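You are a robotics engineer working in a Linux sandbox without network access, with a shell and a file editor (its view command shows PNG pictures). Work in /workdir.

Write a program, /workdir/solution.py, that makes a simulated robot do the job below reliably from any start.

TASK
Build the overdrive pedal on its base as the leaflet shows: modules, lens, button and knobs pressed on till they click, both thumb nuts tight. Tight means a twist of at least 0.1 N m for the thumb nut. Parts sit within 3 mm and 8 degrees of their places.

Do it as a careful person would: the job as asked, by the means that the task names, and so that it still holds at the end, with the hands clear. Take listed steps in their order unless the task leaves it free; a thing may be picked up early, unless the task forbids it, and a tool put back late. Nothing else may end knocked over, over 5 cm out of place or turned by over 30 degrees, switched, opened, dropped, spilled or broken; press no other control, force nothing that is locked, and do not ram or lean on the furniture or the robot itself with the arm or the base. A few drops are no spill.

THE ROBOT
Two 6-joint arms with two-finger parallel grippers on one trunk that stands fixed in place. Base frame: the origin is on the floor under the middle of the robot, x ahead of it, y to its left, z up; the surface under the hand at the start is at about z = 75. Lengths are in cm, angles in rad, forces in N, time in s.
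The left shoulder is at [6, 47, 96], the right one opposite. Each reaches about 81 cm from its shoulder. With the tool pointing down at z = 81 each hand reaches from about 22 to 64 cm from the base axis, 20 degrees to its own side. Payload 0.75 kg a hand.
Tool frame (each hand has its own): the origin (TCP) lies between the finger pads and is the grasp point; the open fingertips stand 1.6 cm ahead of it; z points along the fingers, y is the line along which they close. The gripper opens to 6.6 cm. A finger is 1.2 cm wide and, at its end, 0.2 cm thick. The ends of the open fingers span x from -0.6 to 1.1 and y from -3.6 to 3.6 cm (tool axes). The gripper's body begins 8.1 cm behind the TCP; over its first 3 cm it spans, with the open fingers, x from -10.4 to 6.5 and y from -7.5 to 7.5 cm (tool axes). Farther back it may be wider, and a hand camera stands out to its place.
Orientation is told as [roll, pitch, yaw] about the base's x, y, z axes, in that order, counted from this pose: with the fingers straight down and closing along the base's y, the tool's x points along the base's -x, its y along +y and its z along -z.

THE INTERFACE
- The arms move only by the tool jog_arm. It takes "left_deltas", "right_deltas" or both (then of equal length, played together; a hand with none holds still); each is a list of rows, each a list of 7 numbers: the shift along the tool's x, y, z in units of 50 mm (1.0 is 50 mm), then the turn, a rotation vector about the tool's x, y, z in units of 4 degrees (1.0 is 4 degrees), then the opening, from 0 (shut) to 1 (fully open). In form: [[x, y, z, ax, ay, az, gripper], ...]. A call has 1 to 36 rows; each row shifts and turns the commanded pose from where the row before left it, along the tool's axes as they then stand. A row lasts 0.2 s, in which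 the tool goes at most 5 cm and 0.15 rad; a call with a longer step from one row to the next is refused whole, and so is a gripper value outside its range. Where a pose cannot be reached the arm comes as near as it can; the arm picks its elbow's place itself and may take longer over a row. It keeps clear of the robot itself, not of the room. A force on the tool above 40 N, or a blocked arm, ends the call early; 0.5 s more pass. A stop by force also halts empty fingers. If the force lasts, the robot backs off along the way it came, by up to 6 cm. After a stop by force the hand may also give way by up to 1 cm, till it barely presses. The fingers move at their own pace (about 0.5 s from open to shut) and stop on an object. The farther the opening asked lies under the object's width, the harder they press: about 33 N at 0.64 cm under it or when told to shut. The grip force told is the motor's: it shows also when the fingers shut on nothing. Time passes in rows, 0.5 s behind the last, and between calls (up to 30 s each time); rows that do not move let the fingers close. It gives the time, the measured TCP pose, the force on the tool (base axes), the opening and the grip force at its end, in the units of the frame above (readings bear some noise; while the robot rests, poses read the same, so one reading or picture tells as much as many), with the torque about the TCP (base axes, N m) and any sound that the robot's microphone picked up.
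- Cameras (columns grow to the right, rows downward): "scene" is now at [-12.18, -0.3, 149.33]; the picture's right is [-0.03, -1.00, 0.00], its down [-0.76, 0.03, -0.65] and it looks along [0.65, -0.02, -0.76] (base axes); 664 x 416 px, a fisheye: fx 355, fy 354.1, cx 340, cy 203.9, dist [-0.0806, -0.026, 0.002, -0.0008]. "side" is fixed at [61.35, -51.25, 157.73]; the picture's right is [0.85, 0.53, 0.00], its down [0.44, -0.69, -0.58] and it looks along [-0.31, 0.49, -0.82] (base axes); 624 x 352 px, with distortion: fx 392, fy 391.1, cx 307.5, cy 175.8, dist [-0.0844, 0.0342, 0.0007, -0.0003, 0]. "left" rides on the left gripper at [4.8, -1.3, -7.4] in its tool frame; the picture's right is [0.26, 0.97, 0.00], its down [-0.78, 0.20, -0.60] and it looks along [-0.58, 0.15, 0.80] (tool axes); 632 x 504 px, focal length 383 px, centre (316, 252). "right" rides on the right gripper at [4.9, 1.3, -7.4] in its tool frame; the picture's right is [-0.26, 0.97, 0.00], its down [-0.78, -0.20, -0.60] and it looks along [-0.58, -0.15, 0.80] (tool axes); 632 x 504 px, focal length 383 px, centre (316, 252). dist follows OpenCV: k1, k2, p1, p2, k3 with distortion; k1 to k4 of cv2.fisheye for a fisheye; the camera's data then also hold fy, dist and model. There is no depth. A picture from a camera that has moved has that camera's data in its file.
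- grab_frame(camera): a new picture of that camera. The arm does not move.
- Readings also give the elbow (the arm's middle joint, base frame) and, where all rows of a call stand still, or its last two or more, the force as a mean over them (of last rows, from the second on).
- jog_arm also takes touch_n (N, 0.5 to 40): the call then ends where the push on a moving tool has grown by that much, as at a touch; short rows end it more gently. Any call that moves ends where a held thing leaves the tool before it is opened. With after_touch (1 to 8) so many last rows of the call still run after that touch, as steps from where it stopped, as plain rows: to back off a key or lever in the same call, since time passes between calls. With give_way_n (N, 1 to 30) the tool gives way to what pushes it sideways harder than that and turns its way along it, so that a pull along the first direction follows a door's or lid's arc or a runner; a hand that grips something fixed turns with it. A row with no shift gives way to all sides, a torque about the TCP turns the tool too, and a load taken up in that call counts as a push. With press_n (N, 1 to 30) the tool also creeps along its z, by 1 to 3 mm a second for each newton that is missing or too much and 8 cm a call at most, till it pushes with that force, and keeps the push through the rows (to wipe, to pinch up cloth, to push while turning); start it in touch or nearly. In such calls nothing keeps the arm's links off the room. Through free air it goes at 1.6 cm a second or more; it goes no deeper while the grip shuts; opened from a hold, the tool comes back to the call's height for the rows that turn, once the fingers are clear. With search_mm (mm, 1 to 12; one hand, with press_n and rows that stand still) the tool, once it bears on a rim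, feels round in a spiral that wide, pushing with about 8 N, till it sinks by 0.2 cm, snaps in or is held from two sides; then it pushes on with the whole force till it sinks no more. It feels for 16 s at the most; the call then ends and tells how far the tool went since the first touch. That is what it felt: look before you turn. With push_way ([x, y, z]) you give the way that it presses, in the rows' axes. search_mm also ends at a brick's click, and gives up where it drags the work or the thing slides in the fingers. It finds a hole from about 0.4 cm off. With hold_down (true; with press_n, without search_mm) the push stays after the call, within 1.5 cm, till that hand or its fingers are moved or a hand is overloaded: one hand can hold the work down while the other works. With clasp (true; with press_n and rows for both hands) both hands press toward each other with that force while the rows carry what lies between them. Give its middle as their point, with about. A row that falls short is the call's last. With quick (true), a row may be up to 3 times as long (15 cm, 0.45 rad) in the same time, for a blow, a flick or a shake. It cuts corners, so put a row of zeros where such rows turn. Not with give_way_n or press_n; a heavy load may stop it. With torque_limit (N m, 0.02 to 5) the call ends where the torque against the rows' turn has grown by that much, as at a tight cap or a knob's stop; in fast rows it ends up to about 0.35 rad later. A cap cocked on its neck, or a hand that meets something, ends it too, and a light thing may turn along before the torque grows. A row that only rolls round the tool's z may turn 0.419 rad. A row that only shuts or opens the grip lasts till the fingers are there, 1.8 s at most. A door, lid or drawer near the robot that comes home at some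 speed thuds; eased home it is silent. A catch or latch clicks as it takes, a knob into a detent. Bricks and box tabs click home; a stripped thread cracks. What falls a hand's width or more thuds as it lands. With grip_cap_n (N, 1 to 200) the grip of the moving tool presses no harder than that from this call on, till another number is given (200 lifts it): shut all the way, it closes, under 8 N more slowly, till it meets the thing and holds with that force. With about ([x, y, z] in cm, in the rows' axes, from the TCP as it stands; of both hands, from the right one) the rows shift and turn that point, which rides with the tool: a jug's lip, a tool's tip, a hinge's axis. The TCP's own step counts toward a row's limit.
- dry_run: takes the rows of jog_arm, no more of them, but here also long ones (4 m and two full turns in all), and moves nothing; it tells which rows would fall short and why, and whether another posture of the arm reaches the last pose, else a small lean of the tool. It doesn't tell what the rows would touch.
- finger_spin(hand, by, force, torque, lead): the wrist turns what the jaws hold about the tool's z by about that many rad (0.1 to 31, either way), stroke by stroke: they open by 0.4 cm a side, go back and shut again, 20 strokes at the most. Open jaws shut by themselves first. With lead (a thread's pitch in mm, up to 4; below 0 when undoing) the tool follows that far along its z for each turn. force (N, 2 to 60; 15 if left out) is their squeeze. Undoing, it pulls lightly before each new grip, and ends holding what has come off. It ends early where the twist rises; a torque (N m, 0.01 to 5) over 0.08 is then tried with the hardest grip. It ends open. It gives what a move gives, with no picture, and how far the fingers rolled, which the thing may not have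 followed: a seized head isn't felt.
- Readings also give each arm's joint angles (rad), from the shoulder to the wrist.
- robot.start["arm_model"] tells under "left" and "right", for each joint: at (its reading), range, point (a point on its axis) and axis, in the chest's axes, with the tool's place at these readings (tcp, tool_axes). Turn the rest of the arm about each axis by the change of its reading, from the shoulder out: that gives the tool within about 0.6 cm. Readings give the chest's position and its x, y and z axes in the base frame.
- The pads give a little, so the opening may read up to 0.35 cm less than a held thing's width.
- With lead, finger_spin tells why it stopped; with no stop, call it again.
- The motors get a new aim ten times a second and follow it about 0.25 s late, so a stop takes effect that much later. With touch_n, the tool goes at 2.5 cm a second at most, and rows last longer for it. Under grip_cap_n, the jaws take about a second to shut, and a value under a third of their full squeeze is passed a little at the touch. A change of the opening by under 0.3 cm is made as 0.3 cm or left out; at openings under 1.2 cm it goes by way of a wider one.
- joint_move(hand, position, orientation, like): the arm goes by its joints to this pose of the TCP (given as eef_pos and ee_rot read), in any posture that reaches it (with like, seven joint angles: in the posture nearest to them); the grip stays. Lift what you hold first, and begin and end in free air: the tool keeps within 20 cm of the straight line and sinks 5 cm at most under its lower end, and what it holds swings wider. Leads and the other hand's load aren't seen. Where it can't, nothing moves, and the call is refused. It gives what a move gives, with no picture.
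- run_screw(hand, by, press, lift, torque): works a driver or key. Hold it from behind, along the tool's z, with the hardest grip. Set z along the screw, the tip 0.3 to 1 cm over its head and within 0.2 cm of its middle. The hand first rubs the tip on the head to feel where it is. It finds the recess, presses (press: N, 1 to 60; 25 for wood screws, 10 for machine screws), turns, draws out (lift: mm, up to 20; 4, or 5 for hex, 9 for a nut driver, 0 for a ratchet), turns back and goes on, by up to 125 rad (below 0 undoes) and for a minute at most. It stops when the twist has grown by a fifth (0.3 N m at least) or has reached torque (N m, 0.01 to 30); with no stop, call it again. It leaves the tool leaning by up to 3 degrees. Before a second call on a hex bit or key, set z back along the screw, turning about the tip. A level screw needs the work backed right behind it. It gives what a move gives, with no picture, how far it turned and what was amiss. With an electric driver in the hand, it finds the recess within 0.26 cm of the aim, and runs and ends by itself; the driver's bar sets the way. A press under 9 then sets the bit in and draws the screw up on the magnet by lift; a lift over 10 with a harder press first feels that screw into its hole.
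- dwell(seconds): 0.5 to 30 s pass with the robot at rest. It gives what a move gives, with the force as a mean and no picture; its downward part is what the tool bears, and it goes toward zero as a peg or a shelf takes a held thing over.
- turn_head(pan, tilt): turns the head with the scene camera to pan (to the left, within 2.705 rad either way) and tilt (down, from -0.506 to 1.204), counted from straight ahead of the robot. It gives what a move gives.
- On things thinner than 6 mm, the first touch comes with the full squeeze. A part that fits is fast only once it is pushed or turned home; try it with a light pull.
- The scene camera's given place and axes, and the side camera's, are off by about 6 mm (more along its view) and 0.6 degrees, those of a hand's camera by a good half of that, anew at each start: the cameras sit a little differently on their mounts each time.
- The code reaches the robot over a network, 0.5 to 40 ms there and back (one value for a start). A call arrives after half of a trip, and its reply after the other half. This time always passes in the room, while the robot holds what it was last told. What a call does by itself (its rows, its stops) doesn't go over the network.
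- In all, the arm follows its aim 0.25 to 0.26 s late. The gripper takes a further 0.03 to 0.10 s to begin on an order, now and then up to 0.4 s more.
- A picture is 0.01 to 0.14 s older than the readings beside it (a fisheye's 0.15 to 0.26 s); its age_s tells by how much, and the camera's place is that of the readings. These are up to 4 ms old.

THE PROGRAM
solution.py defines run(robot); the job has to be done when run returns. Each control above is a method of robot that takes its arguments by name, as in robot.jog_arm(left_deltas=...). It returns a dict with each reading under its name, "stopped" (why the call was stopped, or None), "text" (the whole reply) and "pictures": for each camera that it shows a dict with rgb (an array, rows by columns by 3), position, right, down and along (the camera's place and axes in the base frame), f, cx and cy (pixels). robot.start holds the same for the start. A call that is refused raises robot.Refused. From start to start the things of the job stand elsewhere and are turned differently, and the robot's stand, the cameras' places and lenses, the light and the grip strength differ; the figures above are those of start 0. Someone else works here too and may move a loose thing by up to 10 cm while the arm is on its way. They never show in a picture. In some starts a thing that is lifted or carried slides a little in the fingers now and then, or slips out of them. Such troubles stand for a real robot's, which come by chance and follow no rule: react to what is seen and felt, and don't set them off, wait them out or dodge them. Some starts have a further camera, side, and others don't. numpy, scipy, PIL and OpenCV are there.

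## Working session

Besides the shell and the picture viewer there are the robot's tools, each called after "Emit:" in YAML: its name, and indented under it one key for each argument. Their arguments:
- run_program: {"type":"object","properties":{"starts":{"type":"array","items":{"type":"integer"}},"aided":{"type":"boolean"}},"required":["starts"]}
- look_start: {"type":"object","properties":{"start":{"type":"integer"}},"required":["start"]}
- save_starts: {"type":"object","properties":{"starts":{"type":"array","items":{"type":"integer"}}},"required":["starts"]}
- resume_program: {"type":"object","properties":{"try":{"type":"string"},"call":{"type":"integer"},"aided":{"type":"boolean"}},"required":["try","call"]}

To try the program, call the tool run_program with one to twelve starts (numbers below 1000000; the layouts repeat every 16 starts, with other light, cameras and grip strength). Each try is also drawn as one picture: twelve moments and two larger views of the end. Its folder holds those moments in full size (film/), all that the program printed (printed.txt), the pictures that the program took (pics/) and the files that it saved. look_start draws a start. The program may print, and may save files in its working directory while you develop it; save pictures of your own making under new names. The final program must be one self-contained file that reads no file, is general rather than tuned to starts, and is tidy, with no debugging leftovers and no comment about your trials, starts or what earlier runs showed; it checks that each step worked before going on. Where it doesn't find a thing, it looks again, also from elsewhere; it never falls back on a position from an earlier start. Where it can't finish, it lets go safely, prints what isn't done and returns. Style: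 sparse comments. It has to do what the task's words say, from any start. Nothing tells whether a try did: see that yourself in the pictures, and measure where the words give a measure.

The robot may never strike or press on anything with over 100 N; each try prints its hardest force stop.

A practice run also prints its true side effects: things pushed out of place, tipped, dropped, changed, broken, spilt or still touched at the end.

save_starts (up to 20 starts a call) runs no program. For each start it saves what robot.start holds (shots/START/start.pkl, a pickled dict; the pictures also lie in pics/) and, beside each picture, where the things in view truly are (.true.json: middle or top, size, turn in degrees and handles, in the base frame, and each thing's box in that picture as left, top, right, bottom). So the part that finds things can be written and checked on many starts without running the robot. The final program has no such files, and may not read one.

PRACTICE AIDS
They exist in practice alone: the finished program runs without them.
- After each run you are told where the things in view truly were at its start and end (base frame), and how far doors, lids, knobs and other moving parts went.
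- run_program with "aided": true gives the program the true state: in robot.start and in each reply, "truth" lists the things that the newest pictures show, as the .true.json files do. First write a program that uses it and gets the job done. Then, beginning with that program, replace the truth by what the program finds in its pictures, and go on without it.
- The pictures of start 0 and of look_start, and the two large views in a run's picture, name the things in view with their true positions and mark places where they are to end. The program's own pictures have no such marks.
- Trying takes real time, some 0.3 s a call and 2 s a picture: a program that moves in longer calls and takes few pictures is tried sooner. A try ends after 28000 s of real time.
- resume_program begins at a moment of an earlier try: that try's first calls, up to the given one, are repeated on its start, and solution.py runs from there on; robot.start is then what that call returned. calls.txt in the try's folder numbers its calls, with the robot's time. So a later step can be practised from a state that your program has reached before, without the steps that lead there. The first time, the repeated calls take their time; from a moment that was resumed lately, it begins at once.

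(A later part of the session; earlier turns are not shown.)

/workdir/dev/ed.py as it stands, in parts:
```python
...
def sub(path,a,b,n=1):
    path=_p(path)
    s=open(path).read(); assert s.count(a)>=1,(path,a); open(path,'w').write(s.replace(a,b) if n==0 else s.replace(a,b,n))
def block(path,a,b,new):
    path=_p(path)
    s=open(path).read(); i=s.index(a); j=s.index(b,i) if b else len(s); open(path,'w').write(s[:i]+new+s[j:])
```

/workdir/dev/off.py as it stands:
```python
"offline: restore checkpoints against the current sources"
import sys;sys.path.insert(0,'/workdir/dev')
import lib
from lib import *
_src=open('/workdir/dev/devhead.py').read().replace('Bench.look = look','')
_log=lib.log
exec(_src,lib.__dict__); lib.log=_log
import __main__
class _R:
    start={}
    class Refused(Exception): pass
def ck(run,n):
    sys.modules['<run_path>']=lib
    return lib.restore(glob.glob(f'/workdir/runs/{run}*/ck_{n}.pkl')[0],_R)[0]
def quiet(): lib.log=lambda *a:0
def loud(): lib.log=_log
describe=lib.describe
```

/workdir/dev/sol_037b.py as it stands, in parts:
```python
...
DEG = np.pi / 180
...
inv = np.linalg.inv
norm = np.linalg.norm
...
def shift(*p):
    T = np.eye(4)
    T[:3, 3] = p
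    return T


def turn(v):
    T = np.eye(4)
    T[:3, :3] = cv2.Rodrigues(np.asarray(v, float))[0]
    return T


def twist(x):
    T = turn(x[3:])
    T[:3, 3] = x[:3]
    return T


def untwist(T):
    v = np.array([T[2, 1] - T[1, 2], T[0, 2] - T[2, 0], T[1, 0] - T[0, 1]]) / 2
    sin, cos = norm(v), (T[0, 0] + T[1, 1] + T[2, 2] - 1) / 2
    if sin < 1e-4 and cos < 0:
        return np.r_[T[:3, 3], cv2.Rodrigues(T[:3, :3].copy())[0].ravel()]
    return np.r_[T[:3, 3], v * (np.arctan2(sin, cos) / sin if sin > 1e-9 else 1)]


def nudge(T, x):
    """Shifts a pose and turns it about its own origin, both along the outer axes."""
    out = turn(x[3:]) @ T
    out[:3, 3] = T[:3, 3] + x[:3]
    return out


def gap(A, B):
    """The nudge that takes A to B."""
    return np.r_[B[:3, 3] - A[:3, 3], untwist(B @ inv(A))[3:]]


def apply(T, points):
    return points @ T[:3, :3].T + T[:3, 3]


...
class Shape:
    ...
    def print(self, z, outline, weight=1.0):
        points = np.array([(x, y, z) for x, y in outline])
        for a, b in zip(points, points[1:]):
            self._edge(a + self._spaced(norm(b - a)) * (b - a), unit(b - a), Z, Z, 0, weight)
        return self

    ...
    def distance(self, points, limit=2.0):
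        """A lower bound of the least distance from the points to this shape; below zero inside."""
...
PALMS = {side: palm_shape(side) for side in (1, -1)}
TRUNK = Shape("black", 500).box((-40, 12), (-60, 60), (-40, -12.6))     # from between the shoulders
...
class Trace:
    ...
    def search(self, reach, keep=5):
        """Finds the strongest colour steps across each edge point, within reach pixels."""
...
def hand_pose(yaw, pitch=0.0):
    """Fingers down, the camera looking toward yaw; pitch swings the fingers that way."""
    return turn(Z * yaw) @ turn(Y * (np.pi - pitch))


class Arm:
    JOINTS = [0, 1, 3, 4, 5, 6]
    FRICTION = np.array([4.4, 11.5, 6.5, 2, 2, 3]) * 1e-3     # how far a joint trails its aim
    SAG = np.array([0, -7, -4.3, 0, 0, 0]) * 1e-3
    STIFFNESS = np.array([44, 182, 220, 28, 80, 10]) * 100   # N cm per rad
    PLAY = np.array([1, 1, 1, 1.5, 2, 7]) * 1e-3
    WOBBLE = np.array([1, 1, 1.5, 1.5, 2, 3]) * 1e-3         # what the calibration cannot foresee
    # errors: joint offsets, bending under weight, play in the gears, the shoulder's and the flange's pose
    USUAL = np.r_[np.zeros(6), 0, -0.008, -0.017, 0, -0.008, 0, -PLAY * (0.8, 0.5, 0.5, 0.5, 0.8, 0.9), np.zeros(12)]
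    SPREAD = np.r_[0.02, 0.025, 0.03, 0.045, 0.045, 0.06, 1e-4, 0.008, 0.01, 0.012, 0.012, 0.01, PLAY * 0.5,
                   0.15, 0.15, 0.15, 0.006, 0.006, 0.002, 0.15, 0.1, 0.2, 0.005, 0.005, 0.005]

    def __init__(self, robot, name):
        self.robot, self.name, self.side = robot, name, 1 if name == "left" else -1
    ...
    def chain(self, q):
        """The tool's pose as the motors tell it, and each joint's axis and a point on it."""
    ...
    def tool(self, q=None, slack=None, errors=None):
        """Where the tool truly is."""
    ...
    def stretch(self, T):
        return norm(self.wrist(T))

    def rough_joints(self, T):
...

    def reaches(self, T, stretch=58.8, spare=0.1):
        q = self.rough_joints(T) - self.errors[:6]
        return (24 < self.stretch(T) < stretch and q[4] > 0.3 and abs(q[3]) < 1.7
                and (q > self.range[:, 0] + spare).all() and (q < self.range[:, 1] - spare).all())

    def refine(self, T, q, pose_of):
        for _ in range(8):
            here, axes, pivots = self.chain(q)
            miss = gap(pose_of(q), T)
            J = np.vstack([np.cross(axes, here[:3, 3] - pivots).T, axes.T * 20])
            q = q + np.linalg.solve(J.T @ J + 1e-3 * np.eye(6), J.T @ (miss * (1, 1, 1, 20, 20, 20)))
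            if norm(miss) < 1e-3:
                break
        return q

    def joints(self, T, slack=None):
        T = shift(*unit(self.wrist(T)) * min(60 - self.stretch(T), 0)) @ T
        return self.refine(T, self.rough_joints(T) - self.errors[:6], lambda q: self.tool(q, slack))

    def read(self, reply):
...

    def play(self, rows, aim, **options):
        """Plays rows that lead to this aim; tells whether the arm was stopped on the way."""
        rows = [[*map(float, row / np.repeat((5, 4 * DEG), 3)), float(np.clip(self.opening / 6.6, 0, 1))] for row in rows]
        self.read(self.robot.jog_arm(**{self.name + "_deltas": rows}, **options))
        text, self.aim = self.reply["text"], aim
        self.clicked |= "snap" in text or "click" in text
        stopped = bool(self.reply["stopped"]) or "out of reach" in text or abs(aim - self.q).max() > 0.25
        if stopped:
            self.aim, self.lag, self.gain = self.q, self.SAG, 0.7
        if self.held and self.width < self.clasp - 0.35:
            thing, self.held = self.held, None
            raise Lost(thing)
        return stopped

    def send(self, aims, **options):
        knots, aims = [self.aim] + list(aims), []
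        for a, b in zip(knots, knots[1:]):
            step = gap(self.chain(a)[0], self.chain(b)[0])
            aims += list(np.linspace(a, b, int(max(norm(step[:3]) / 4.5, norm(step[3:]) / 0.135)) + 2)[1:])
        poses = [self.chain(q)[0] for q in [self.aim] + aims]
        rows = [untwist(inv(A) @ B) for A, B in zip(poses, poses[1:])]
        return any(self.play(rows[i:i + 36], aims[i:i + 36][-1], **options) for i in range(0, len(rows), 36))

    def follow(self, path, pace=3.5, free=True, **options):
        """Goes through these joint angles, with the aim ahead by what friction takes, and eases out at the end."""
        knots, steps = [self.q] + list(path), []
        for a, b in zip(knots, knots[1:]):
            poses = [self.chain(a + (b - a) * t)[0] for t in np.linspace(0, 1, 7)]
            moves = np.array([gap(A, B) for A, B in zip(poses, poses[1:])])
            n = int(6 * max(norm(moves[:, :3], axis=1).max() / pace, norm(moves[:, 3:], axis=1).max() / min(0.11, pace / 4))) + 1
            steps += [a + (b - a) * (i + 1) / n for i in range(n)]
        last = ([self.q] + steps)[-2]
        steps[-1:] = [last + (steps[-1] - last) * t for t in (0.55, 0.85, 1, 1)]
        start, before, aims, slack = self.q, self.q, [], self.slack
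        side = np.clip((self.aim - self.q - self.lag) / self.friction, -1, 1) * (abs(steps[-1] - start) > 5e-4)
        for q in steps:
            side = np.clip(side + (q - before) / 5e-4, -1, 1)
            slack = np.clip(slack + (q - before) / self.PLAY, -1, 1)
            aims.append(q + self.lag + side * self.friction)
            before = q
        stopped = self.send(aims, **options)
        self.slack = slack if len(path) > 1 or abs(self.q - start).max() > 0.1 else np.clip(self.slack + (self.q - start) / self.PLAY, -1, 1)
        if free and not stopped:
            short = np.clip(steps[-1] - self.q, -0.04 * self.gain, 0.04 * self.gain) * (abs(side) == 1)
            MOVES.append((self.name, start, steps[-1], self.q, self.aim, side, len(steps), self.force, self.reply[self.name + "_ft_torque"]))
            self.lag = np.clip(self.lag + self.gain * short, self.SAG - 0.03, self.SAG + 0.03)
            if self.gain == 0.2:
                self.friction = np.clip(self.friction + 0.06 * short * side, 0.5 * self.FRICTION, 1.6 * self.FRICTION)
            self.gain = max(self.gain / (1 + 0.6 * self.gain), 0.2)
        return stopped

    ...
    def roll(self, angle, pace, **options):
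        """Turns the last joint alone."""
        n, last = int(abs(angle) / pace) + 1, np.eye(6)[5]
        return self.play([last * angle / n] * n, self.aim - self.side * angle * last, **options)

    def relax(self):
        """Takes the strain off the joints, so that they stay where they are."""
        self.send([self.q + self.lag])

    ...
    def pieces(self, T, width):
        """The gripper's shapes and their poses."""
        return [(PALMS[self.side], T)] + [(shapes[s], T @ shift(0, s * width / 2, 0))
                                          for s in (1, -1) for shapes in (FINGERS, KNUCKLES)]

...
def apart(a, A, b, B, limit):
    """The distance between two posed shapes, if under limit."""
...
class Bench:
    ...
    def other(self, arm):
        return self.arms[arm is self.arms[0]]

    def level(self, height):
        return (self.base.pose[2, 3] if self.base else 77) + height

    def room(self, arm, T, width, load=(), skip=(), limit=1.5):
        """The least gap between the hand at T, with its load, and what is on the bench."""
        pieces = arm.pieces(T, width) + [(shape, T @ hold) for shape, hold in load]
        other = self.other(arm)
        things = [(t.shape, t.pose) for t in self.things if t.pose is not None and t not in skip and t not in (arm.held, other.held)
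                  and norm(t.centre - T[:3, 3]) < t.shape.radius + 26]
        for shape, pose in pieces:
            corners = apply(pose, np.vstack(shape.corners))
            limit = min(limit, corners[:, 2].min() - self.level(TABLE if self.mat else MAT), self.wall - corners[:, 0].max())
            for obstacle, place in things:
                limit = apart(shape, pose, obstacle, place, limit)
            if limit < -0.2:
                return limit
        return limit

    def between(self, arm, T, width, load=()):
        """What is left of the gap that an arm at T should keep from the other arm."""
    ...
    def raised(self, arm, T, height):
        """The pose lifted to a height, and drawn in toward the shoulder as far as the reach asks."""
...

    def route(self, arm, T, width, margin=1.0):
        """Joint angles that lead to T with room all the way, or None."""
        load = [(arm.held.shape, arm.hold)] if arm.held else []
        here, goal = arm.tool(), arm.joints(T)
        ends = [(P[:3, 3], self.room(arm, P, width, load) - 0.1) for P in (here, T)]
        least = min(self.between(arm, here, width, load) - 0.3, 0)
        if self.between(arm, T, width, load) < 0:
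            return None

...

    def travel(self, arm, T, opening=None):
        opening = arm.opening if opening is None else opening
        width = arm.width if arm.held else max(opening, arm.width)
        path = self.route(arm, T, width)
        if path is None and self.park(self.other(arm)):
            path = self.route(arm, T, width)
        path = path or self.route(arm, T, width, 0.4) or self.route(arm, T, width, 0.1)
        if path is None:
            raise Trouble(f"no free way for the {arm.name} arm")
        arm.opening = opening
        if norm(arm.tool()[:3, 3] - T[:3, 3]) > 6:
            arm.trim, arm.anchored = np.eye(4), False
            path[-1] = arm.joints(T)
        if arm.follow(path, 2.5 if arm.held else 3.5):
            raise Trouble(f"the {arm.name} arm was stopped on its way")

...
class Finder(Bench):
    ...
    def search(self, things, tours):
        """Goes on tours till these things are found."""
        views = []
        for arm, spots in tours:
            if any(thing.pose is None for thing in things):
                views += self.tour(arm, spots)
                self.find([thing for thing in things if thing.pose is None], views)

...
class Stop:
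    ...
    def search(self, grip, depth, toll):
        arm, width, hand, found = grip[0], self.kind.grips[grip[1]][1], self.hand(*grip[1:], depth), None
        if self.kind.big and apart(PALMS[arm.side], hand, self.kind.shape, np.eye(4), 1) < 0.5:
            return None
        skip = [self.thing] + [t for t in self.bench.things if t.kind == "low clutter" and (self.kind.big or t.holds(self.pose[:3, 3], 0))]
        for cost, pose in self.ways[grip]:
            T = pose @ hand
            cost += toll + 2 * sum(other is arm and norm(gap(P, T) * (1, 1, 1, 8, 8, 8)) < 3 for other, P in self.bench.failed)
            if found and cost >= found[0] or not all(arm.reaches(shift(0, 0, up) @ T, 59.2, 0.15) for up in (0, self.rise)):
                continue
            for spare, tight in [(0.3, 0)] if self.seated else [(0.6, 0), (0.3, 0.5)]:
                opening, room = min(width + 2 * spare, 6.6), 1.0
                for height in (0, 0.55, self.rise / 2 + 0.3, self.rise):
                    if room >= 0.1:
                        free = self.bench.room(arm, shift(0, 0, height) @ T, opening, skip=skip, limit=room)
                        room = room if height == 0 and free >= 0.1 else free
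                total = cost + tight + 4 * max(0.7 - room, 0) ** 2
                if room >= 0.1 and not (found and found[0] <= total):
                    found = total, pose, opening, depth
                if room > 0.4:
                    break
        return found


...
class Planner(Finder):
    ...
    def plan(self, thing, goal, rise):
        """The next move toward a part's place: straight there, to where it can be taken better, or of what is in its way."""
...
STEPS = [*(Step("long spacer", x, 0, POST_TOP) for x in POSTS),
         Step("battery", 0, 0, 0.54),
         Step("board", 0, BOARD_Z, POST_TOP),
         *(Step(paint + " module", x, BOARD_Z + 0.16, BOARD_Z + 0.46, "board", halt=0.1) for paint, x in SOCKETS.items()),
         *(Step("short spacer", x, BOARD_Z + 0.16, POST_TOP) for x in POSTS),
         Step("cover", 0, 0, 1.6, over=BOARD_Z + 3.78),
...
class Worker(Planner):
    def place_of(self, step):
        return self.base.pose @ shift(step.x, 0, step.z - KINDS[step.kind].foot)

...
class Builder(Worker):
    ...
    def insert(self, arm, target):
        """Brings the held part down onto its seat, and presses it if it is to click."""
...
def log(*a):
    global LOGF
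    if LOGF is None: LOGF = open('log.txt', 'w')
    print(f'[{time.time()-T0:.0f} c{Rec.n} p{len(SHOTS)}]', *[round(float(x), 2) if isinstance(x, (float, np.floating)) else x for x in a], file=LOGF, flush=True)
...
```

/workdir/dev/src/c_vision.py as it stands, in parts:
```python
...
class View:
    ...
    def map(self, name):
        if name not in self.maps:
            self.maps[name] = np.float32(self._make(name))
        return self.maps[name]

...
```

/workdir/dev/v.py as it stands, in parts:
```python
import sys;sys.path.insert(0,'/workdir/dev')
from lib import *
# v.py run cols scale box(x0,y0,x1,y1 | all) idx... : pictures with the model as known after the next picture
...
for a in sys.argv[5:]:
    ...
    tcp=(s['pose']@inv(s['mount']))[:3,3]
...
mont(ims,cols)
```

```bash
cd /workdir; cat > /tmp/t10.py <<'E'
import sys;sys.path.insert(0,'/workdir/dev')
from off import *
np.set_printoptions(precision=2,suppress=True,linewidth=220)
b=ck('037_start37',8);quiet()
step=STEPS[8]
th=[t for t in b.things if t.kind==step.kind and not t.step][0]
m=b.plan(th,b.place_of(step),step.rise);print(describe(m))
arm=m.arm;o=b.other(arm);o.q=o.joints(shift(31,-40,b.level(20))@hand_pose(0.3))
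arm.q=arm.joints(shift(0,0,2)@m.source@inv(m.hold));arm.held,arm.hold=th,m.hold
T=shift(0,0,1.5)@m.target@inv(m.hold)
path=b.route(arm,T,1.2);print(len(path))
aims=[]
arm.aim=arm.q
arm.send=lambda a,**k:aims.extend(a)
arm.follow(path,2.5,free=False)
tr=[t for t in b.things if t.kind=='trunk'][0]
for i,q in enumerate(aims):
    P=arm.chain(q)[0];piv=arm.chain(q)[2]
    print(i+1,q,P[:3,3],'wrist',piv[4],round(min(apart(s,A,tr.shape,tr.pose,9) for s,A in arm.pieces(P,1.2)),1))
E
python /tmp/t10.py; cat runs/035_start0/log.txt | cut -c1-200 | head -40
```

```text
(55.8,14.9) yaw -6 pitch 45 st 47.3 -> (33.4,3.8) yaw -150 pitch -45 st 52.7 w 1.2 open 2.4 hold [0.36 0.   1.57]
[0 c0 p0] down 12 10 [12. 10. 84.] left hand would fall short: row 21, 22, 23, 24, 25, 26, 27, 28, 29, 30, 31, 32, 33, 34 (row 21: the arm would meet the robot's body; short by 0.6 cm a
[0 c0 p0] down 17 10 [17. 10. 84.] left hand would fall short: row 21, 22, 23, 24, 25, 26, 27, 28, 29, 30, 31, 32, 33, 34 (row 21: the arm would meet the robot's body; short by 0.6 cm a
[1 c0 p0] down 17 0 [17.  0. 84.] left hand would fall short: row 21, 22, 23, 24, 25, 26, 27, 28, 29, 30, 31, 32, 33, 34 (row 21: the arm would meet the robot's body; short by 0.3 cm a
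[1 c0 p0] in 0 77 [19.5  0.  77. ] left hand would fall short: row 26, 27, 28, 29, 30, 31, 32, 33, 34 (row 26: the arm would meet the robot's body; short by 0.7 cm and 0.0 rad; no clear
[1 c0 p0] in 0 80 [18.5  0.  80. ] left hand would fall short: row 28, 29, 30, 31, 32, 33, 34 (row 28: the arm would meet the robot's body; short by 0.6 cm and 0.0 rad; no clear posture
[1 c0 p0] in 10 77 [19.5 10.  77. ] left hand would fall short: row 26, 27, 28, 29, 30, 31, 32, 33, 34 (row 26: the arm would meet the robot's body; short by 0.8 cm and 0.0 rad; no clear
[1 c0 p0] in 10 80 [18.5 10.  80. ] left hand would fall short: row 28, 29, 30, 31, 32, 33, 34 (row 28: the arm would meet the robot's body; short by 0.7 cm and 0.0 rad; no clear posture
[1 c0 p0] in 20 77 [19.5 20.  77. ] left hand would fall short: row 26, 27, 28, 29, 30, 31, 32, 33, 34 (row 26: the arm would meet the robot's body; short by 0.8 cm and 0.0 rad; no clear
[1 c0 p0] in 20 80 [18.5 20.  80. ] left hand would fall short: row 28, 29, 30, 31, 32, 33, 34 (row 28: the arm would meet the robot's body; short by 0.8 cm and 0.0 rad; no clear posture
[2 c0 p0] tilt 180 -45 [33.  5. 77.] left hand would fall short: row 18, 19, 20, 21, 22, 23, 24, 25, 26, 27, 28, 29, 30, 31, 32, 33, 34, 35 (row 18: the arm would meet the robot's body; s
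[2 c0 p0] tilt 195 -45 [33.  5. 77.] left hand would fall short: row 18, 19, 20, 21, 22, 23, 24, 25, 26, 27, 28, 29, 30, 31, 32, 33, 34, 35 (row 18: the arm would meet the robot's body; s
[2 c0 p0] tilt 180 -30 [32.5  5.  77. ] left hand would fall short: row 19, 20, 21, 22, 23, 24, 25, 26, 27, 28, 29, 30, 31, 32, 33, 34, 35 (row 19: the arm would meet the robot's body; short
[2 c0 p0] tilt 0 45 [27.  5. 77.] left hand would fall short: row 30, 31, 32, 33, 34, 35 (row 30: the arm would meet the robot's body; short by 0.6 cm and 0.0 rad; no clear posture rea
[2 c0 p0] tilt 0 55 [32.  5. 77.] left hand would fall short: row 20, 21, 22, 23, 24, 25, 26, 27, 28, 29, 30, 31, 32, 33, 34, 35 (row 20: the arm would meet the robot's body; short by 
[3 c0 p0] tilt 0 30 [26.5  5.  77. ] left hand would fall short: row 31, 32, 33, 34, 35 (row 31: the arm would meet the robot's body; short by 0.5 cm and 0.0 rad; no clear posture reaches
[3 c0 p0] tilt -90 0 None every row is in reach
[3 c0 p0] tilt -45 45 [27.5  5.  77. ] left hand would fall short: row 29, 30, 31, 32, 33, 34, 35 (row 29: the arm would meet the robot's body; short by 0.5 cm and 0.0 rad; no clear postureTraceback (most recent call last):
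  File "/tmp/t10.py", line 11, in <module>
    path=b.route(arm,T,1.2);print(len(path))
                                  ~~~^^^^^^
TypeError: object of type 'NoneType' has no len()
```

```bash
cd /workdir; sed -i 's/^path=b.route(arm,T,1.2);print(len(path))/path=b.route(arm,T,1.2) or b.route(arm,T,1.2,.4) or b.route(arm,T,1.2,.1);print(len(path))/' /tmp/t10.py; python /tmp/t10.py
```

```text
(55.8,14.9) yaw -6 pitch 45 st 47.3 -> (33.4,3.8) yaw -150 pitch -45 st 52.7 w 1.2 open 2.4 hold [0.36 0.   1.57]
5
1 [ 0.73  0.7   1.54 -1.2   0.39  1.64] [55.66 12.34 82.66] wrist [41.47 15.56 96.35] 9
2 [ 0.72  0.67  1.52 -1.13  0.4   1.56] [56.16 12.09 85.11] wrist [41.71 15.4  98.49] 9
3 [ 0.72  0.63  1.52 -1.06  0.42  1.49] [56.21 12.18 86.96] wrist [ 41.7   15.47 100.29] 9
4 [ 0.72  0.6   1.52 -0.99  0.44  1.41] [56.17 12.27 88.79] wrist [ 41.63  15.59 102.07] 9
5 [ 0.75  0.64  1.5  -0.98  0.48  1.32] [55.27 11.67 86.58] wrist [ 41.12  14.41 100.42] 9
6 [ 0.77  0.64  1.49 -0.97  0.51  1.22] [54.68 11.08 86.48] wrist [ 40.57  13.49 100.42] 9
7 [ 0.79  0.65  1.48 -0.97  0.55  1.12] [54.06 10.49 86.39] wrist [ 39.99  12.57 100.42] 9
8 [ 0.81  0.66  1.46 -0.96  0.58  1.03] [53.41  9.92 86.31] wrist [ 39.39  11.67 100.43] 9
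9 [ 0.84  0.66  1.45 -0.95  0.62  0.93] [52.74  9.36 86.22] wrist [ 38.77  10.78 100.43] 9
10 [ 0.86  0.67  1.44 -0.94  0.65  0.84] [52.04  8.82 86.15] wrist [ 38.12   9.9  100.43] 9
11 [ 0.88  0.68  1.43 -0.93  0.69  0.74] [51.31  8.28 86.07] wrist [ 37.44   9.04 100.43] 9
12 [ 0.9   0.68  1.41 -0.92  0.73  0.64] [50.55  7.76 86.01] wrist [ 36.74   8.19 100.43] 9
13 [ 0.92  0.69  1.4  -0.91  0.76  0.55] [49.77  7.26 85.94] wrist [ 36.02   7.35 100.43] 9
14 [ 0.94  0.7   1.39 -0.91  0.8   0.45] [48.96  6.77 85.89] wrist [ 35.27   6.52 100.43] 9
15 [ 0.97  0.7   1.38 -0.9   0.83  0.36] [48.13  6.3  85.84] wrist [ 34.51   5.72 100.43] 9
16 [ 0.99  0.71  1.36 -0.89  0.87  0.26] [47.27  5.84 85.79] wrist [ 33.72   4.92 100.43] 9
17 [ 1.01  0.72  1.35 -0.88  0.9   0.16] [46.39  5.4  85.75] wrist [ 32.9    4.15 100.43] 9
18 [ 1.03  0.72  1.34 -0.87  0.94  0.07] [45.48  4.98 85.72] wrist [ 32.07   3.39 100.43] 9
19 [ 1.05  0.73  1.32 -0.86  0.98 -0.03] [44.55  4.58 85.69] wrist [ 31.21   2.65 100.43] 9
20 [ 1.08  0.74  1.31 -0.85  1.01 -0.12] [43.6   4.2  85.67] wrist [ 30.33   1.93 100.43] 9
21 [ 1.1   0.74  1.3  -0.84  1.05 -0.22] [42.63  3.84 85.66] wrist [ 29.44   1.23 100.43] 9
22 [ 1.12  0.75  1.29 -0.84  1.08 -0.31] [41.63  3.49 85.65] wrist [ 28.52   0.54 100.43] 9
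23 [ 1.14  0.76  1.27 -0.83  1.12 -0.41] [40.62  3.17 85.65] wrist [ 27.58  -0.12 100.43] 9
24 [ 1.16  0.76  1.26 -0.82  1.16 -0.51] [39.59  2.87 85.66] wrist [ 26.63  -0.76 100.42] 9
25 [ 1.19  0.77  1.25 -0.81  1.19 -0.6 ] [38.53  2.59 85.68] wrist [ 25.65  -1.38 100.42] 8.8
26 [ 1.21  0.78  1.23 -0.8   1.23 -0.7 ] [37.46  2.33 85.71] wrist [ 24.66  -1.98 100.42] 7.1
27 [ 1.23  0.78  1.22 -0.79  1.26 -0.79] [36.38  2.09 85.74] wrist [ 23.65  -2.56 100.41] 5.6
28 [ 1.25  0.79  1.21 -0.78  1.3  -0.89] [35.27  1.88 85.78] wrist [ 22.62  -3.11 100.41] 4.2
29 [ 1.27  0.8   1.2  -0.78  1.33 -0.99] [34.16  1.69 85.83] wrist [ 21.58  -3.64 100.41] 3.3
30 [ 1.29  0.8   1.18 -0.77  1.37 -1.08] [33.02  1.52 85.89] wrist [ 20.52  -4.15 100.4 ] 2.7
31 [ 1.29  0.84  1.2  -0.78  1.34 -1.05] [33.    1.74 83.77] wrist [20.47 -4.01 98.22] 0.7
32 [ 1.29  0.87  1.21 -0.78  1.31 -1.02] [32.97  1.76 81.98] wrist [20.47 -4.   96.46] -0.3
33 [ 1.29  0.9   1.21 -0.79  1.29 -1.  ] [32.92  1.83 80.2 ] wrist [20.45 -3.93 94.7 ] -0.4
34 [ 1.29  0.92  1.19 -0.79  1.27 -0.98] [33.03  1.38 79.38] wrist [20.51 -4.17 93.93] -0.3
35 [ 1.29  0.93  1.19 -0.79  1.27 -0.98] [33.01  1.39 78.74] wrist [20.51 -4.16 93.29] -0.3
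36 [ 1.29  0.94  1.19 -0.79  1.26 -0.97] [33.01  1.4  78.42] wrist [20.5  -4.16 92.97] -0.3
37 [ 1.29  0.94  1.19 -0.79  1.26 -0.97] [33.01  1.4  78.42] wrist [20.5  -4.16 92.97] -0.3
```

```bash
cd /workdir; cp -r dev/src dev/src_ctx8; cat dev/ed.py; python - <<'E'
import re,glob,numpy as np
v=[]
for f in glob.glob('/workdir/runs/03[67]*/log.txt'):
    if '037_start20' in f or '037_start26' in f: continue
    for l in open(f):
        m=re.search(r'locate \[([^\]]*)\] \[([^\]]*)\] ([\d.]+)',l)
        if m:
            s=np.array(m[1].split(),float);n=np.array(m[2].split(),float)
            v.append((np.average(s,weights=n+1e-6),n.sum(),float(m[3]),f[14:25],l[:20]))
print(len(v));print(sorted([x for x in v if x[1]>=12])[:14]);print(sorted(v,key=lambda x:x[2])[:8])
E
```

```text
def _p(path): return path if '/' in path else '/workdir/dev/src/'+path+('' if path.endswith('.py') else '.py')
def sub(path,a,b,n=1):
    path=_p(path)
    s=open(path).read(); assert s.count(a)>=1,(path,a); open(path,'w').write(s.replace(a,b) if n==0 else s.replace(a,b,n))
def block(path,a,b,new):
    path=_p(path)
    s=open(path).read(); i=s.index(a); j=s.index(b,i) if b else len(s); open(path,'w').write(s[:i]+new+s[j:])
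995
[(np.float64(0.332295719971612), np.float64(514.0), 0.44, '037_start30', '[1803 c740 p241]   l'), (np.float64(0.3330057804701126), np.float64(519.0), 0.44, '037_start30', '[1802 c740 p241]   l'), (np.float64(0.34933579350798594), np.float64(542.0), 0.45, '037_start30', '[1808 c743 p243]   l'), (np.float64(0.48254237194771626), np.float64(59.0), 0.7, '036_start28', '[1577 c670 p224]   l'), (np.float64(0.4911111092839507), np.float64(45.0), 0.69, '036_start28', '[1577 c670 p224]   l'), (np.float64(0.49711538184171616), np.float64(52.0), 0.71, '036_start28', '[1582 c672 p226]   l'), (np.float64(0.5199999918750005), np.float64(32.0), 0.77, '036_start28', '[3287 c1153 p333]   '), (np.float64(0.53), np.float64(17.0), 0.82, '037_start27', '[2039 c739 p242]   l'), (np.float64(0.5364912274915359), np.float64(57.0), 0.8, '037_start30', '[601 c196 p71]   loc'), (np.float64(0.5387096681477633), np.float64(31.0), 0.77, '036_start28', '[3303 c1158 p337]   '), (np.float64(0.54), np.float64(17.0), 0.81, '037_start27', '[2045 c741 p243]   l'), (np.float64(0.54), np.float64(18.0), 0.81, '037_start27', '[2030 c737 p241]   l'), (np.float64(0.5481355919276072), np.float64(59.0), 0.78, '037_start30', '[604 c199 p73]   loc'), (np.float64(0.5493548297190431), np.float64(31.0), 0.77, '036_start28', '[3299 c1156 p335]   ')]
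[(np.float64(0.3330057804701126), np.float64(519.0), 0.44, '037_start30', '[1802 c740 p241]   l'), (np.float64(0.332295719971612), np.float64(514.0), 0.44, '037_start30', '[1803 c740 p241]   l'), (np.float64(0.34933579350798594), np.float64(542.0), 0.45, '037_start30', '[1808 c743 p243]   l'), (np.float64(0.6236170175056589), np.float64(47.0), 0.62, '037_start22', '[1085 c445 p157]   l'), (np.float64(0.7073134306772111), np.float64(67.0), 0.63, '037_start27', '[489 c156 p68]   loc'), (np.float64(0.6088888870781894), np.float64(54.0), 0.63, '036_start28', '[1782 c768 p254]   l'), (np.float64(0.759999959444449), np.float64(18.0), 0.64, '037_start22', '[1113 c453 p161]   l'), (np.float64(0.7008955202717756), np.float64(67.0), 0.64, '037_start27', '[502 c159 p70]   loc')]
```

```bash
cd /workdir; W=250 dev/L 037_start30 | awk '/CHECKPOINT 9/{p=1} /CHECKPOINT 10/{p=0} p'; python dev/v.py 037_start30 2 0.9 all 237 239 240 242 2>&1 | tail -2
```

```text
[1764 c719 p236] CHECKPOINT 9 call 719
[1766 c721 p236] move cover left final 1.59 (46.7,32.7) yaw -21 pitch -15 st 48.4 -> (43.0,0.4) yaw 90 pitch -15 st 55.6 w 5.8 open 6.6 hold [-0.31 -0. 3.48] ('T', [45.7, 33.0, 78.2], 159.0, 0)
[1773 c724 p237] sight cover 0.98 [ 0.35 -1.03 0.31 -0.02 -0.11 -0.2 ] 0.15
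[1774 c726 p238] sight cover 0.94 [-0.01 -0.16 0.22 0.03 -0.05 0.04] 0.15
[1781 c733 p238] at grip [-0.01 -0.33 1.06 -0.06 -0.11 -0.19]
[1785 c734 p238] gripped 5.74 5.8 32.9 [ 0.09 -0.18 1.11 -0.06 -0.11 -0.19]
[1789 c736 p239] gauge cover 0.89 215.22 [ 0.3 0.1 -0.76 0.01 0.04 -0.01] width 5.74
[1801 c738 p239] watcher at [ 37.92 -11.22 92.58] 65.0 20.0 1.44
[1802 c740 p241] locate [0.57 0.16] [219. 300.] 0.44 [ 0. 247.] moved [2.38 1.32 0.2 ] hold [-0.44 0.69 2.75 0.38 -0.12 -0.07]
[1803 c740 p241] REGAUGE cover 0.51 [-8.2 0. 8.48 0. -3.95 0. ] ('T', [42.3, 0.0, 84.6], -90.0, 0)
[1803 c740 p241] locate [0.57 0.16] [216. 298.] 0.44 [ 0. 251.] moved [-0.02 0.12 0.05] hold [-0.07 0.19 0.08 -0.34 -0.03 -0.08]
[1803 c740 p241] near [-0.8 1.22 67.74 0.05 -0.24 0.05] ('T', [42.3, 0.0, 84.6], -90.0, 0)
[1808 c743 p243] locate [0.58 0.2 ] [213. 329.] 0.45 [ 0. 213.] moved [-0.53 -1.1 0.51] hold [ 1.22 0.25 -0.92 0.03 0.38 0.1 ]
[1808 c743 p243] REGAUGE cover 0.63 [-6.18 -0. 8.79 0. -1.98 0. ] ('T', [42.2, 0.1, 83.8], -90.0, 1)
[1809 c743 p243] locate [0.79 0.87] [226. 341.] 0.8 [ 0. 143.] moved [-1.39 -3.81 3.39] hold [ 3.7 -1.06 -3.36 -0.06 1.23 0.05]
[1809 c743 p243] near [-4.3 1.23 52.05 1.21 0.65 -0.35] ('T', [42.2, 0.1, 83.8], -90.0, 1)
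[1815 c746 p245] locate [0.89 0.91] [225. 306.] 0.86 [ 0. 88.] moved [-0.9 -0.34 -0.3 ] hold [ 0.18 -0.14 -0.23 0.1 0.25 -0.05]
[1832 c749 p247] locate [0.88 0.81] [215. 273.] 0.8 [ 56. 175.] moved [-0.17 0.02 -0.67] hold [ 0.08 -0.04 -0.08 0.03 0.09 0.02]
[1832 c749 p247] PECK [0. 0.] [0. 0. 0.] [-1.87 0.94 -7.66 0.22 0.42 -0.09] ('T', [42.6, 0.1, 79.5], -90.0, 1) [-1.9 1.4 -0.3]
[1842 c750 p247] lower 0.04 [-0.45 0.43 0.08 -0.13 -0.06 -0.09] [ 0.5 -1. 7. ]
[1844 c752 p249] locate [0.88 0.8 ] [211. 257.] 0.81 [ 91. 196.] moved [-0.08 -0.32 0.2 ] hold [-0.04 0.01 -0.08 -0.02 -0.08 -0.01]
[1844 c752 p249] down [-0.53 0.1 0.28 -0.09 -0.05 -0.1 ] ('T', [42.7, 0.1, 78.7], -90.0, 0) [ 0.5 -1. 7. ]
[1852 c756 p251] verify 0.94 1.44 [-0.58 -0.29 0.85 -0.19 0.03 -0.06] [0.05, 0.05] ('T', [42.7, 0.1, 78.7], -90.0, 0)
[1852 c756 p251] DONE cover ('T', [42.7, 0.1, 78.7], -90.0, 0)
```

View /tmp/a.png

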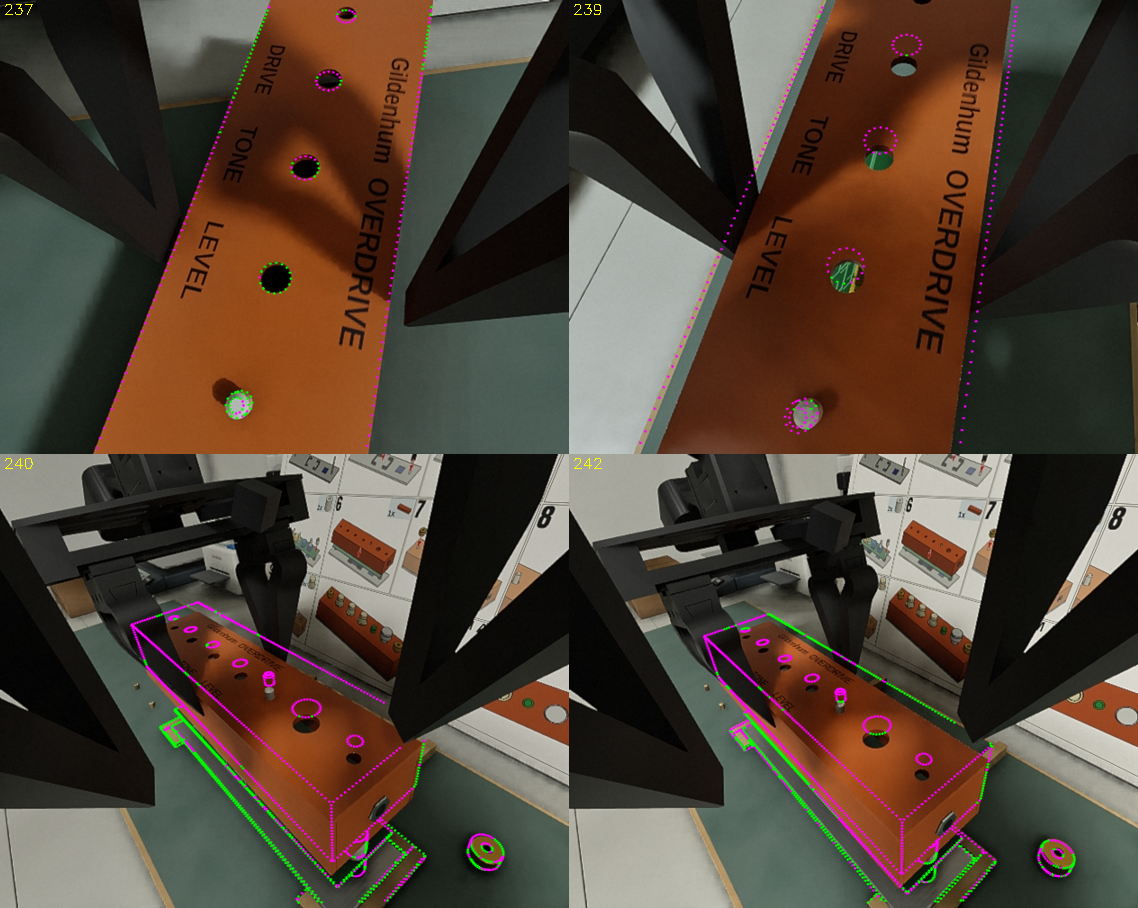

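```bash
cd /workdir/dev; cat > /tmp/e1.py <<'E'
from ed import *
# rows are rounded
sub('d_arm','''    PLAY = np.array''','''    GRAIN = np.repeat((0.01, 0.01 * DEG), 3)                 # what the robot rounds its rows to
    PLAY = np.array''')
block('d_arm','    def play(self, rows, aim','        self.clicked |=','''    def play(self, poses, aim, **options):
        """Plays one row for each pose on the way to this aim; tells whether the arm was stopped."""
        T, rows = self.chain(self.aim)[0], []
        for pose in poses:
            row = np.round(untwist(inv(T) @ pose) / self.GRAIN) * self.GRAIN
            T = T @ twist(row)
            rows.append([*map(float, row / np.repeat((5, 4 * DEG), 3)), float(np.clip(self.opening / 6.6, 0, 1))])
        self.read(self.robot.jog_arm(**{self.name + "_deltas": rows}, **options))
        text, self.aim = self.reply["text"], self.refine(T, aim, lambda q: self.chain(q)[0])
''')
block('d_arm','        poses = [self.chain(q)[0] for q in [self.aim] + aims]','    def follow','''        calls = [aims[i:i + 36] for i in range(0, len(aims), 36)]
        return any(self.play([self.chain(q)[0] for q in call], call[-1], **options) for call in calls)

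''')
block('d_arm','        n, last = int(abs(angle)','    def relax','''        T, angles = self.chain(self.aim)[0], np.linspace(0, angle, int(abs(angle) / pace) + 2)[1:]
        return self.play([T @ turn(Z * a) for a in angles], self.aim - self.side * angle * np.eye(6)[5], **options)

''')
block('d_arm','    def reaches(','    def refine','''    def reaches(self, T, stretch=58.8, spare=0.1):
        q, spare = self.rough_joints(T) - self.errors[:6], spare * np.array([1, 0.4, 1, 1, 1, 1])
        if not (24 < self.stretch(T) < stretch and q[4] > 0.3 and abs(q[3]) < 1.7
                and (q > self.range[:, 0] + spare).all() and (q < self.range[:, 1] - spare).all()):
            return False
        return TRUNK.distance(apply(self.chain(q)[0], PALMS[self.side].points) - self.shoulder * (1, 0, 1)) > 0.4

''')
# room and route
sub('e_bench','''    def room(self, arm, T, width, load=(), skip=(), limit=1.5):
        """The least gap between the hand at T, with its load, and what is on the bench."""''','''    def room(self, arm, T, width, load=(), skip=(), limit=1.5, enough=-0.2):
        """The least gap between the hand at T, with its load, and what is on the bench; or the first one under enough."""''')
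sub('e_bench','            if limit < -0.2:\n','            if limit < enough:\n')
block('e_bench','    def route(','    def travel','''    def way_out(self, arm, T, width, load):
        """Poses that lead straight back from T till the hand and its load are clear of the things behind the mat."""
        axis = (T @ arm.hold)[:3, 0] * (1, 1, 0) if arm.held and arm.held.sort.big else X
        back = 0.3 * Z - (axis * np.sign(axis[0]) if abs(axis[0]) > 0.5 else X)
        others, way = [t for t in self.things if "clutter" not in t.kind], [T]
        while len(way) < 12 and self.room(arm, way[-1], width, load, others) < (1 if len(way) > 1 else 0):
            way.append(shift(*2 * back) @ way[-1])
        return way

    def route(self, arm, T, width, margin=1.0):
        """Joint angles that lead to T with room all the way, or None."""
        load = [(arm.held.shape, arm.hold)] if arm.held else []
        least = min(self.between(arm, arm.tool(), width, load) - 0.3, 0)
        if self.between(arm, T, width, load) < 0:
            return None
        zones = [t for t in self.things if "clutter" in t.kind]
        out, into = (self.way_out(arm, P, width, load) for P in (arm.tool(), T))
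        ends = [(way[0][:3, 3], self.room(arm, way[0], width, load, zones if way[1:] else (), enough=-9) - 0.1) for way in (out, into)]

        def free(path, skip=()):
            for a, b in zip(path, path[1:]):
                n = int(norm((b - a) * (55, 50, 35, 20, 20, 12)) / 1.5) + 1
                for t in np.random.default_rng(0).permutation(n):
                    P = arm.tool(a + (b - a) * (t + 0.5) / n)
                    need = min(margin, *(min(room + 0.7 * d, max(room, -0.1) + 0.12 * d) for p, room in ends for d in [norm(P[:3, 3] - p)]))
                    if self.room(arm, P, width, load, skip, 1.0, need) < need or self.between(arm, P, width, load) < least:
                        return False
            return True

        def detours():
            yield []
            here, there = out[-1], into[-1]
            low = max(min(here[2, 3], there[2, 3]), self.level(3))
            for back, rise in itertools.product((0, 7, 14), (1.5, 4, 7, 10, 14, 19)):
                first, last = (self.raised(arm, P, low + rise) for P in (here, there))
                aside = [shift(-back, arm.side * back / 2, 0) @ P for P in (first, last) if back]
                start, end = (nudge(P, gap(P, top) * min(2 / rise, 0.5)) for P, top in ((here, first), (there, last)))
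                yield [arm.joints(P) for P in (start, first, *aside, last, end)]

        head, tail = [arm.q] + [arm.joints(P) for P in out[1:]], [arm.joints(P) for P in into[::-1]]
        if free(head, zones) and free(tail, zones):
            return next((head[1:] + way + tail for way in detours() if free(head[-1:] + way + tail[:1])), None)
        return None

''')
sub('g_plan','''            cost += toll + 2 *''','''            cost += toll + 20 * max(arm.rough_joints(T)[1] - 1.07, 0) + 2 *''')
E
python /tmp/e1.py; sed -n '/^class Fit/,/^def /p' src/c_vision.py; sed -n '/^def slide/,$p' src/c_vision.py | head -40
```

```text
class Fit:
    """Moves shapes until their edges lie on those of the pictures.

    terms lists (view, shape); place(x) gives each shape's pose in its camera's frame; x has the prior spread sigma.
    """

    def __init__(self, terms, place, sigma, reach=(6, 3), x=None, hiding=lambda view: [], faith=1.0):
        sigma = np.asarray(sigma, float)
        x = np.zeros(len(sigma)) if x is None else x
        for width in reach:
            poses = place(x)
            self.traces = [Trace(view, shape, T, hiding(view) + [(s, U, 0) for (v, s), U in zip(terms, poses) if v is view and U is not T])
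                           .search(width) for (view, shape), T in zip(terms, poses)]
            backs = [inv(T) for T in poses]
            chain = slope(lambda y: np.array([untwist(B @ T) for B, T in zip(backs, place(y))]), x)[1]
            for soft in np.geomspace(max(width * 0.6, 1), max(width * 0.2, 0.8), 6):
                self.info, push = np.zeros((len(x), len(x))), -x / sigma ** 2
                for trace, T, C in zip(self.traces, place(x), chain):
                    miss, J, trust = trace.pull(T, soft)
                    weighted = J.T * (faith * trace.weight * trust / (0.4 + 0.35 * soft) ** 2)
                    self.info += C.T @ weighted @ J @ C
                    push += C.T @ weighted @ miss
                self.cov = inv(self.info + np.diag(sigma ** -2.0))
                x = x + self.cov @ push
        self.x, self.poses = x, place(x)
        self.support = [trace.support(T) for trace, T in zip(self.traces, self.poses)]
        self.seen = [trace.weight.sum() for trace in self.traces]
        self.merit = np.dot(self.support, self.seen) / (sum(self.seen) + 1e-9)
def slide(views, shape, pose, reach, plane=(X, Y), reluctance=0.0):
    """Slides a shape in a plane, by up to reach, to where it matches all the views best."""
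    steps = np.arange(-int(reach / 0.06), int(reach / 0.06) + 1) * 0.06
    moves = np.stack(np.meshgrid(steps, steps), -1) @ np.array(plane)
    total = -reluctance * norm(moves, axis=-1)
    for view in views:
        uv = view.pixel(apply(inv(view.pose), apply(pose, shape.middle) + moves))
        uv -= uv[len(steps) // 2, len(steps) // 2]
        radius = int(min(abs(uv).max(), 80)) + 1
        total += sample(cv2.dilate(view.match(shape, pose, radius), np.ones((3, 3))), uv + radius) / len(views)
    return total.max(), shift(*moves.reshape(-1, 3)[total.argmax()]) @ pose


class Trace:
    """The visible edge points of a shape in one view, and the picture's edges near them."""

    def __init__(self, view, shape, T, others=(), bare=False):
        self.view, self.shape = view, shape
        P, along, out, weight, paint = shape.outline(inv(T)[:3, 3])
        index = np.flatnonzero(weight > 0)
        index = index[~shape.hides(inv(T)[:3, 3], P[index]) & (apply(T, P[index])[:, 2] > 2)]
        whole = weight[index].sum()
        self.index = index = index if bare else index[view.shows(apply(T, P[index]), others)]
        self.share = weight[index].sum() / (whole + 1e-9)
        self.points, self.paint = P[index], paint[index].astype(int)
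        self.uv = view.pixel(apply(T, self.points))
        run = (view.pixel(apply(T, self.points + 0.01 * along[index])) - self.uv) * 100
        self.along = unit(run)
        self.normal = self.along[:, ::-1] * (1, -1)
        outward = ((view.pixel(apply(T, self.points + 0.01 * out[index])) - self.uv) * self.normal).sum(1)
        self.normal[outward < 0] *= -1
        self.rim = abs(outward) > 1e-9
        self.weight = weight[index] * np.minimum(1, norm(run, axis=1) * min(shape.step, 0.15) / 3)

    def search(self, reach, keep=5):
        """Finds the strongest colour steps across each edge point, within reach pixels."""
        s = np.arange(-reach - 1, reach + 1.1, 0.5)
        line = self.uv[:, None] + s[:, None] * self.normal[:, None]
        if not len(line):
            self.offset = self.strength = np.zeros((0, keep))Traceback (most recent call last):
  File "/tmp/e1.py", line 1, in <module>
    from ed import *
ModuleNotFoundError: No module named 'ed'
```

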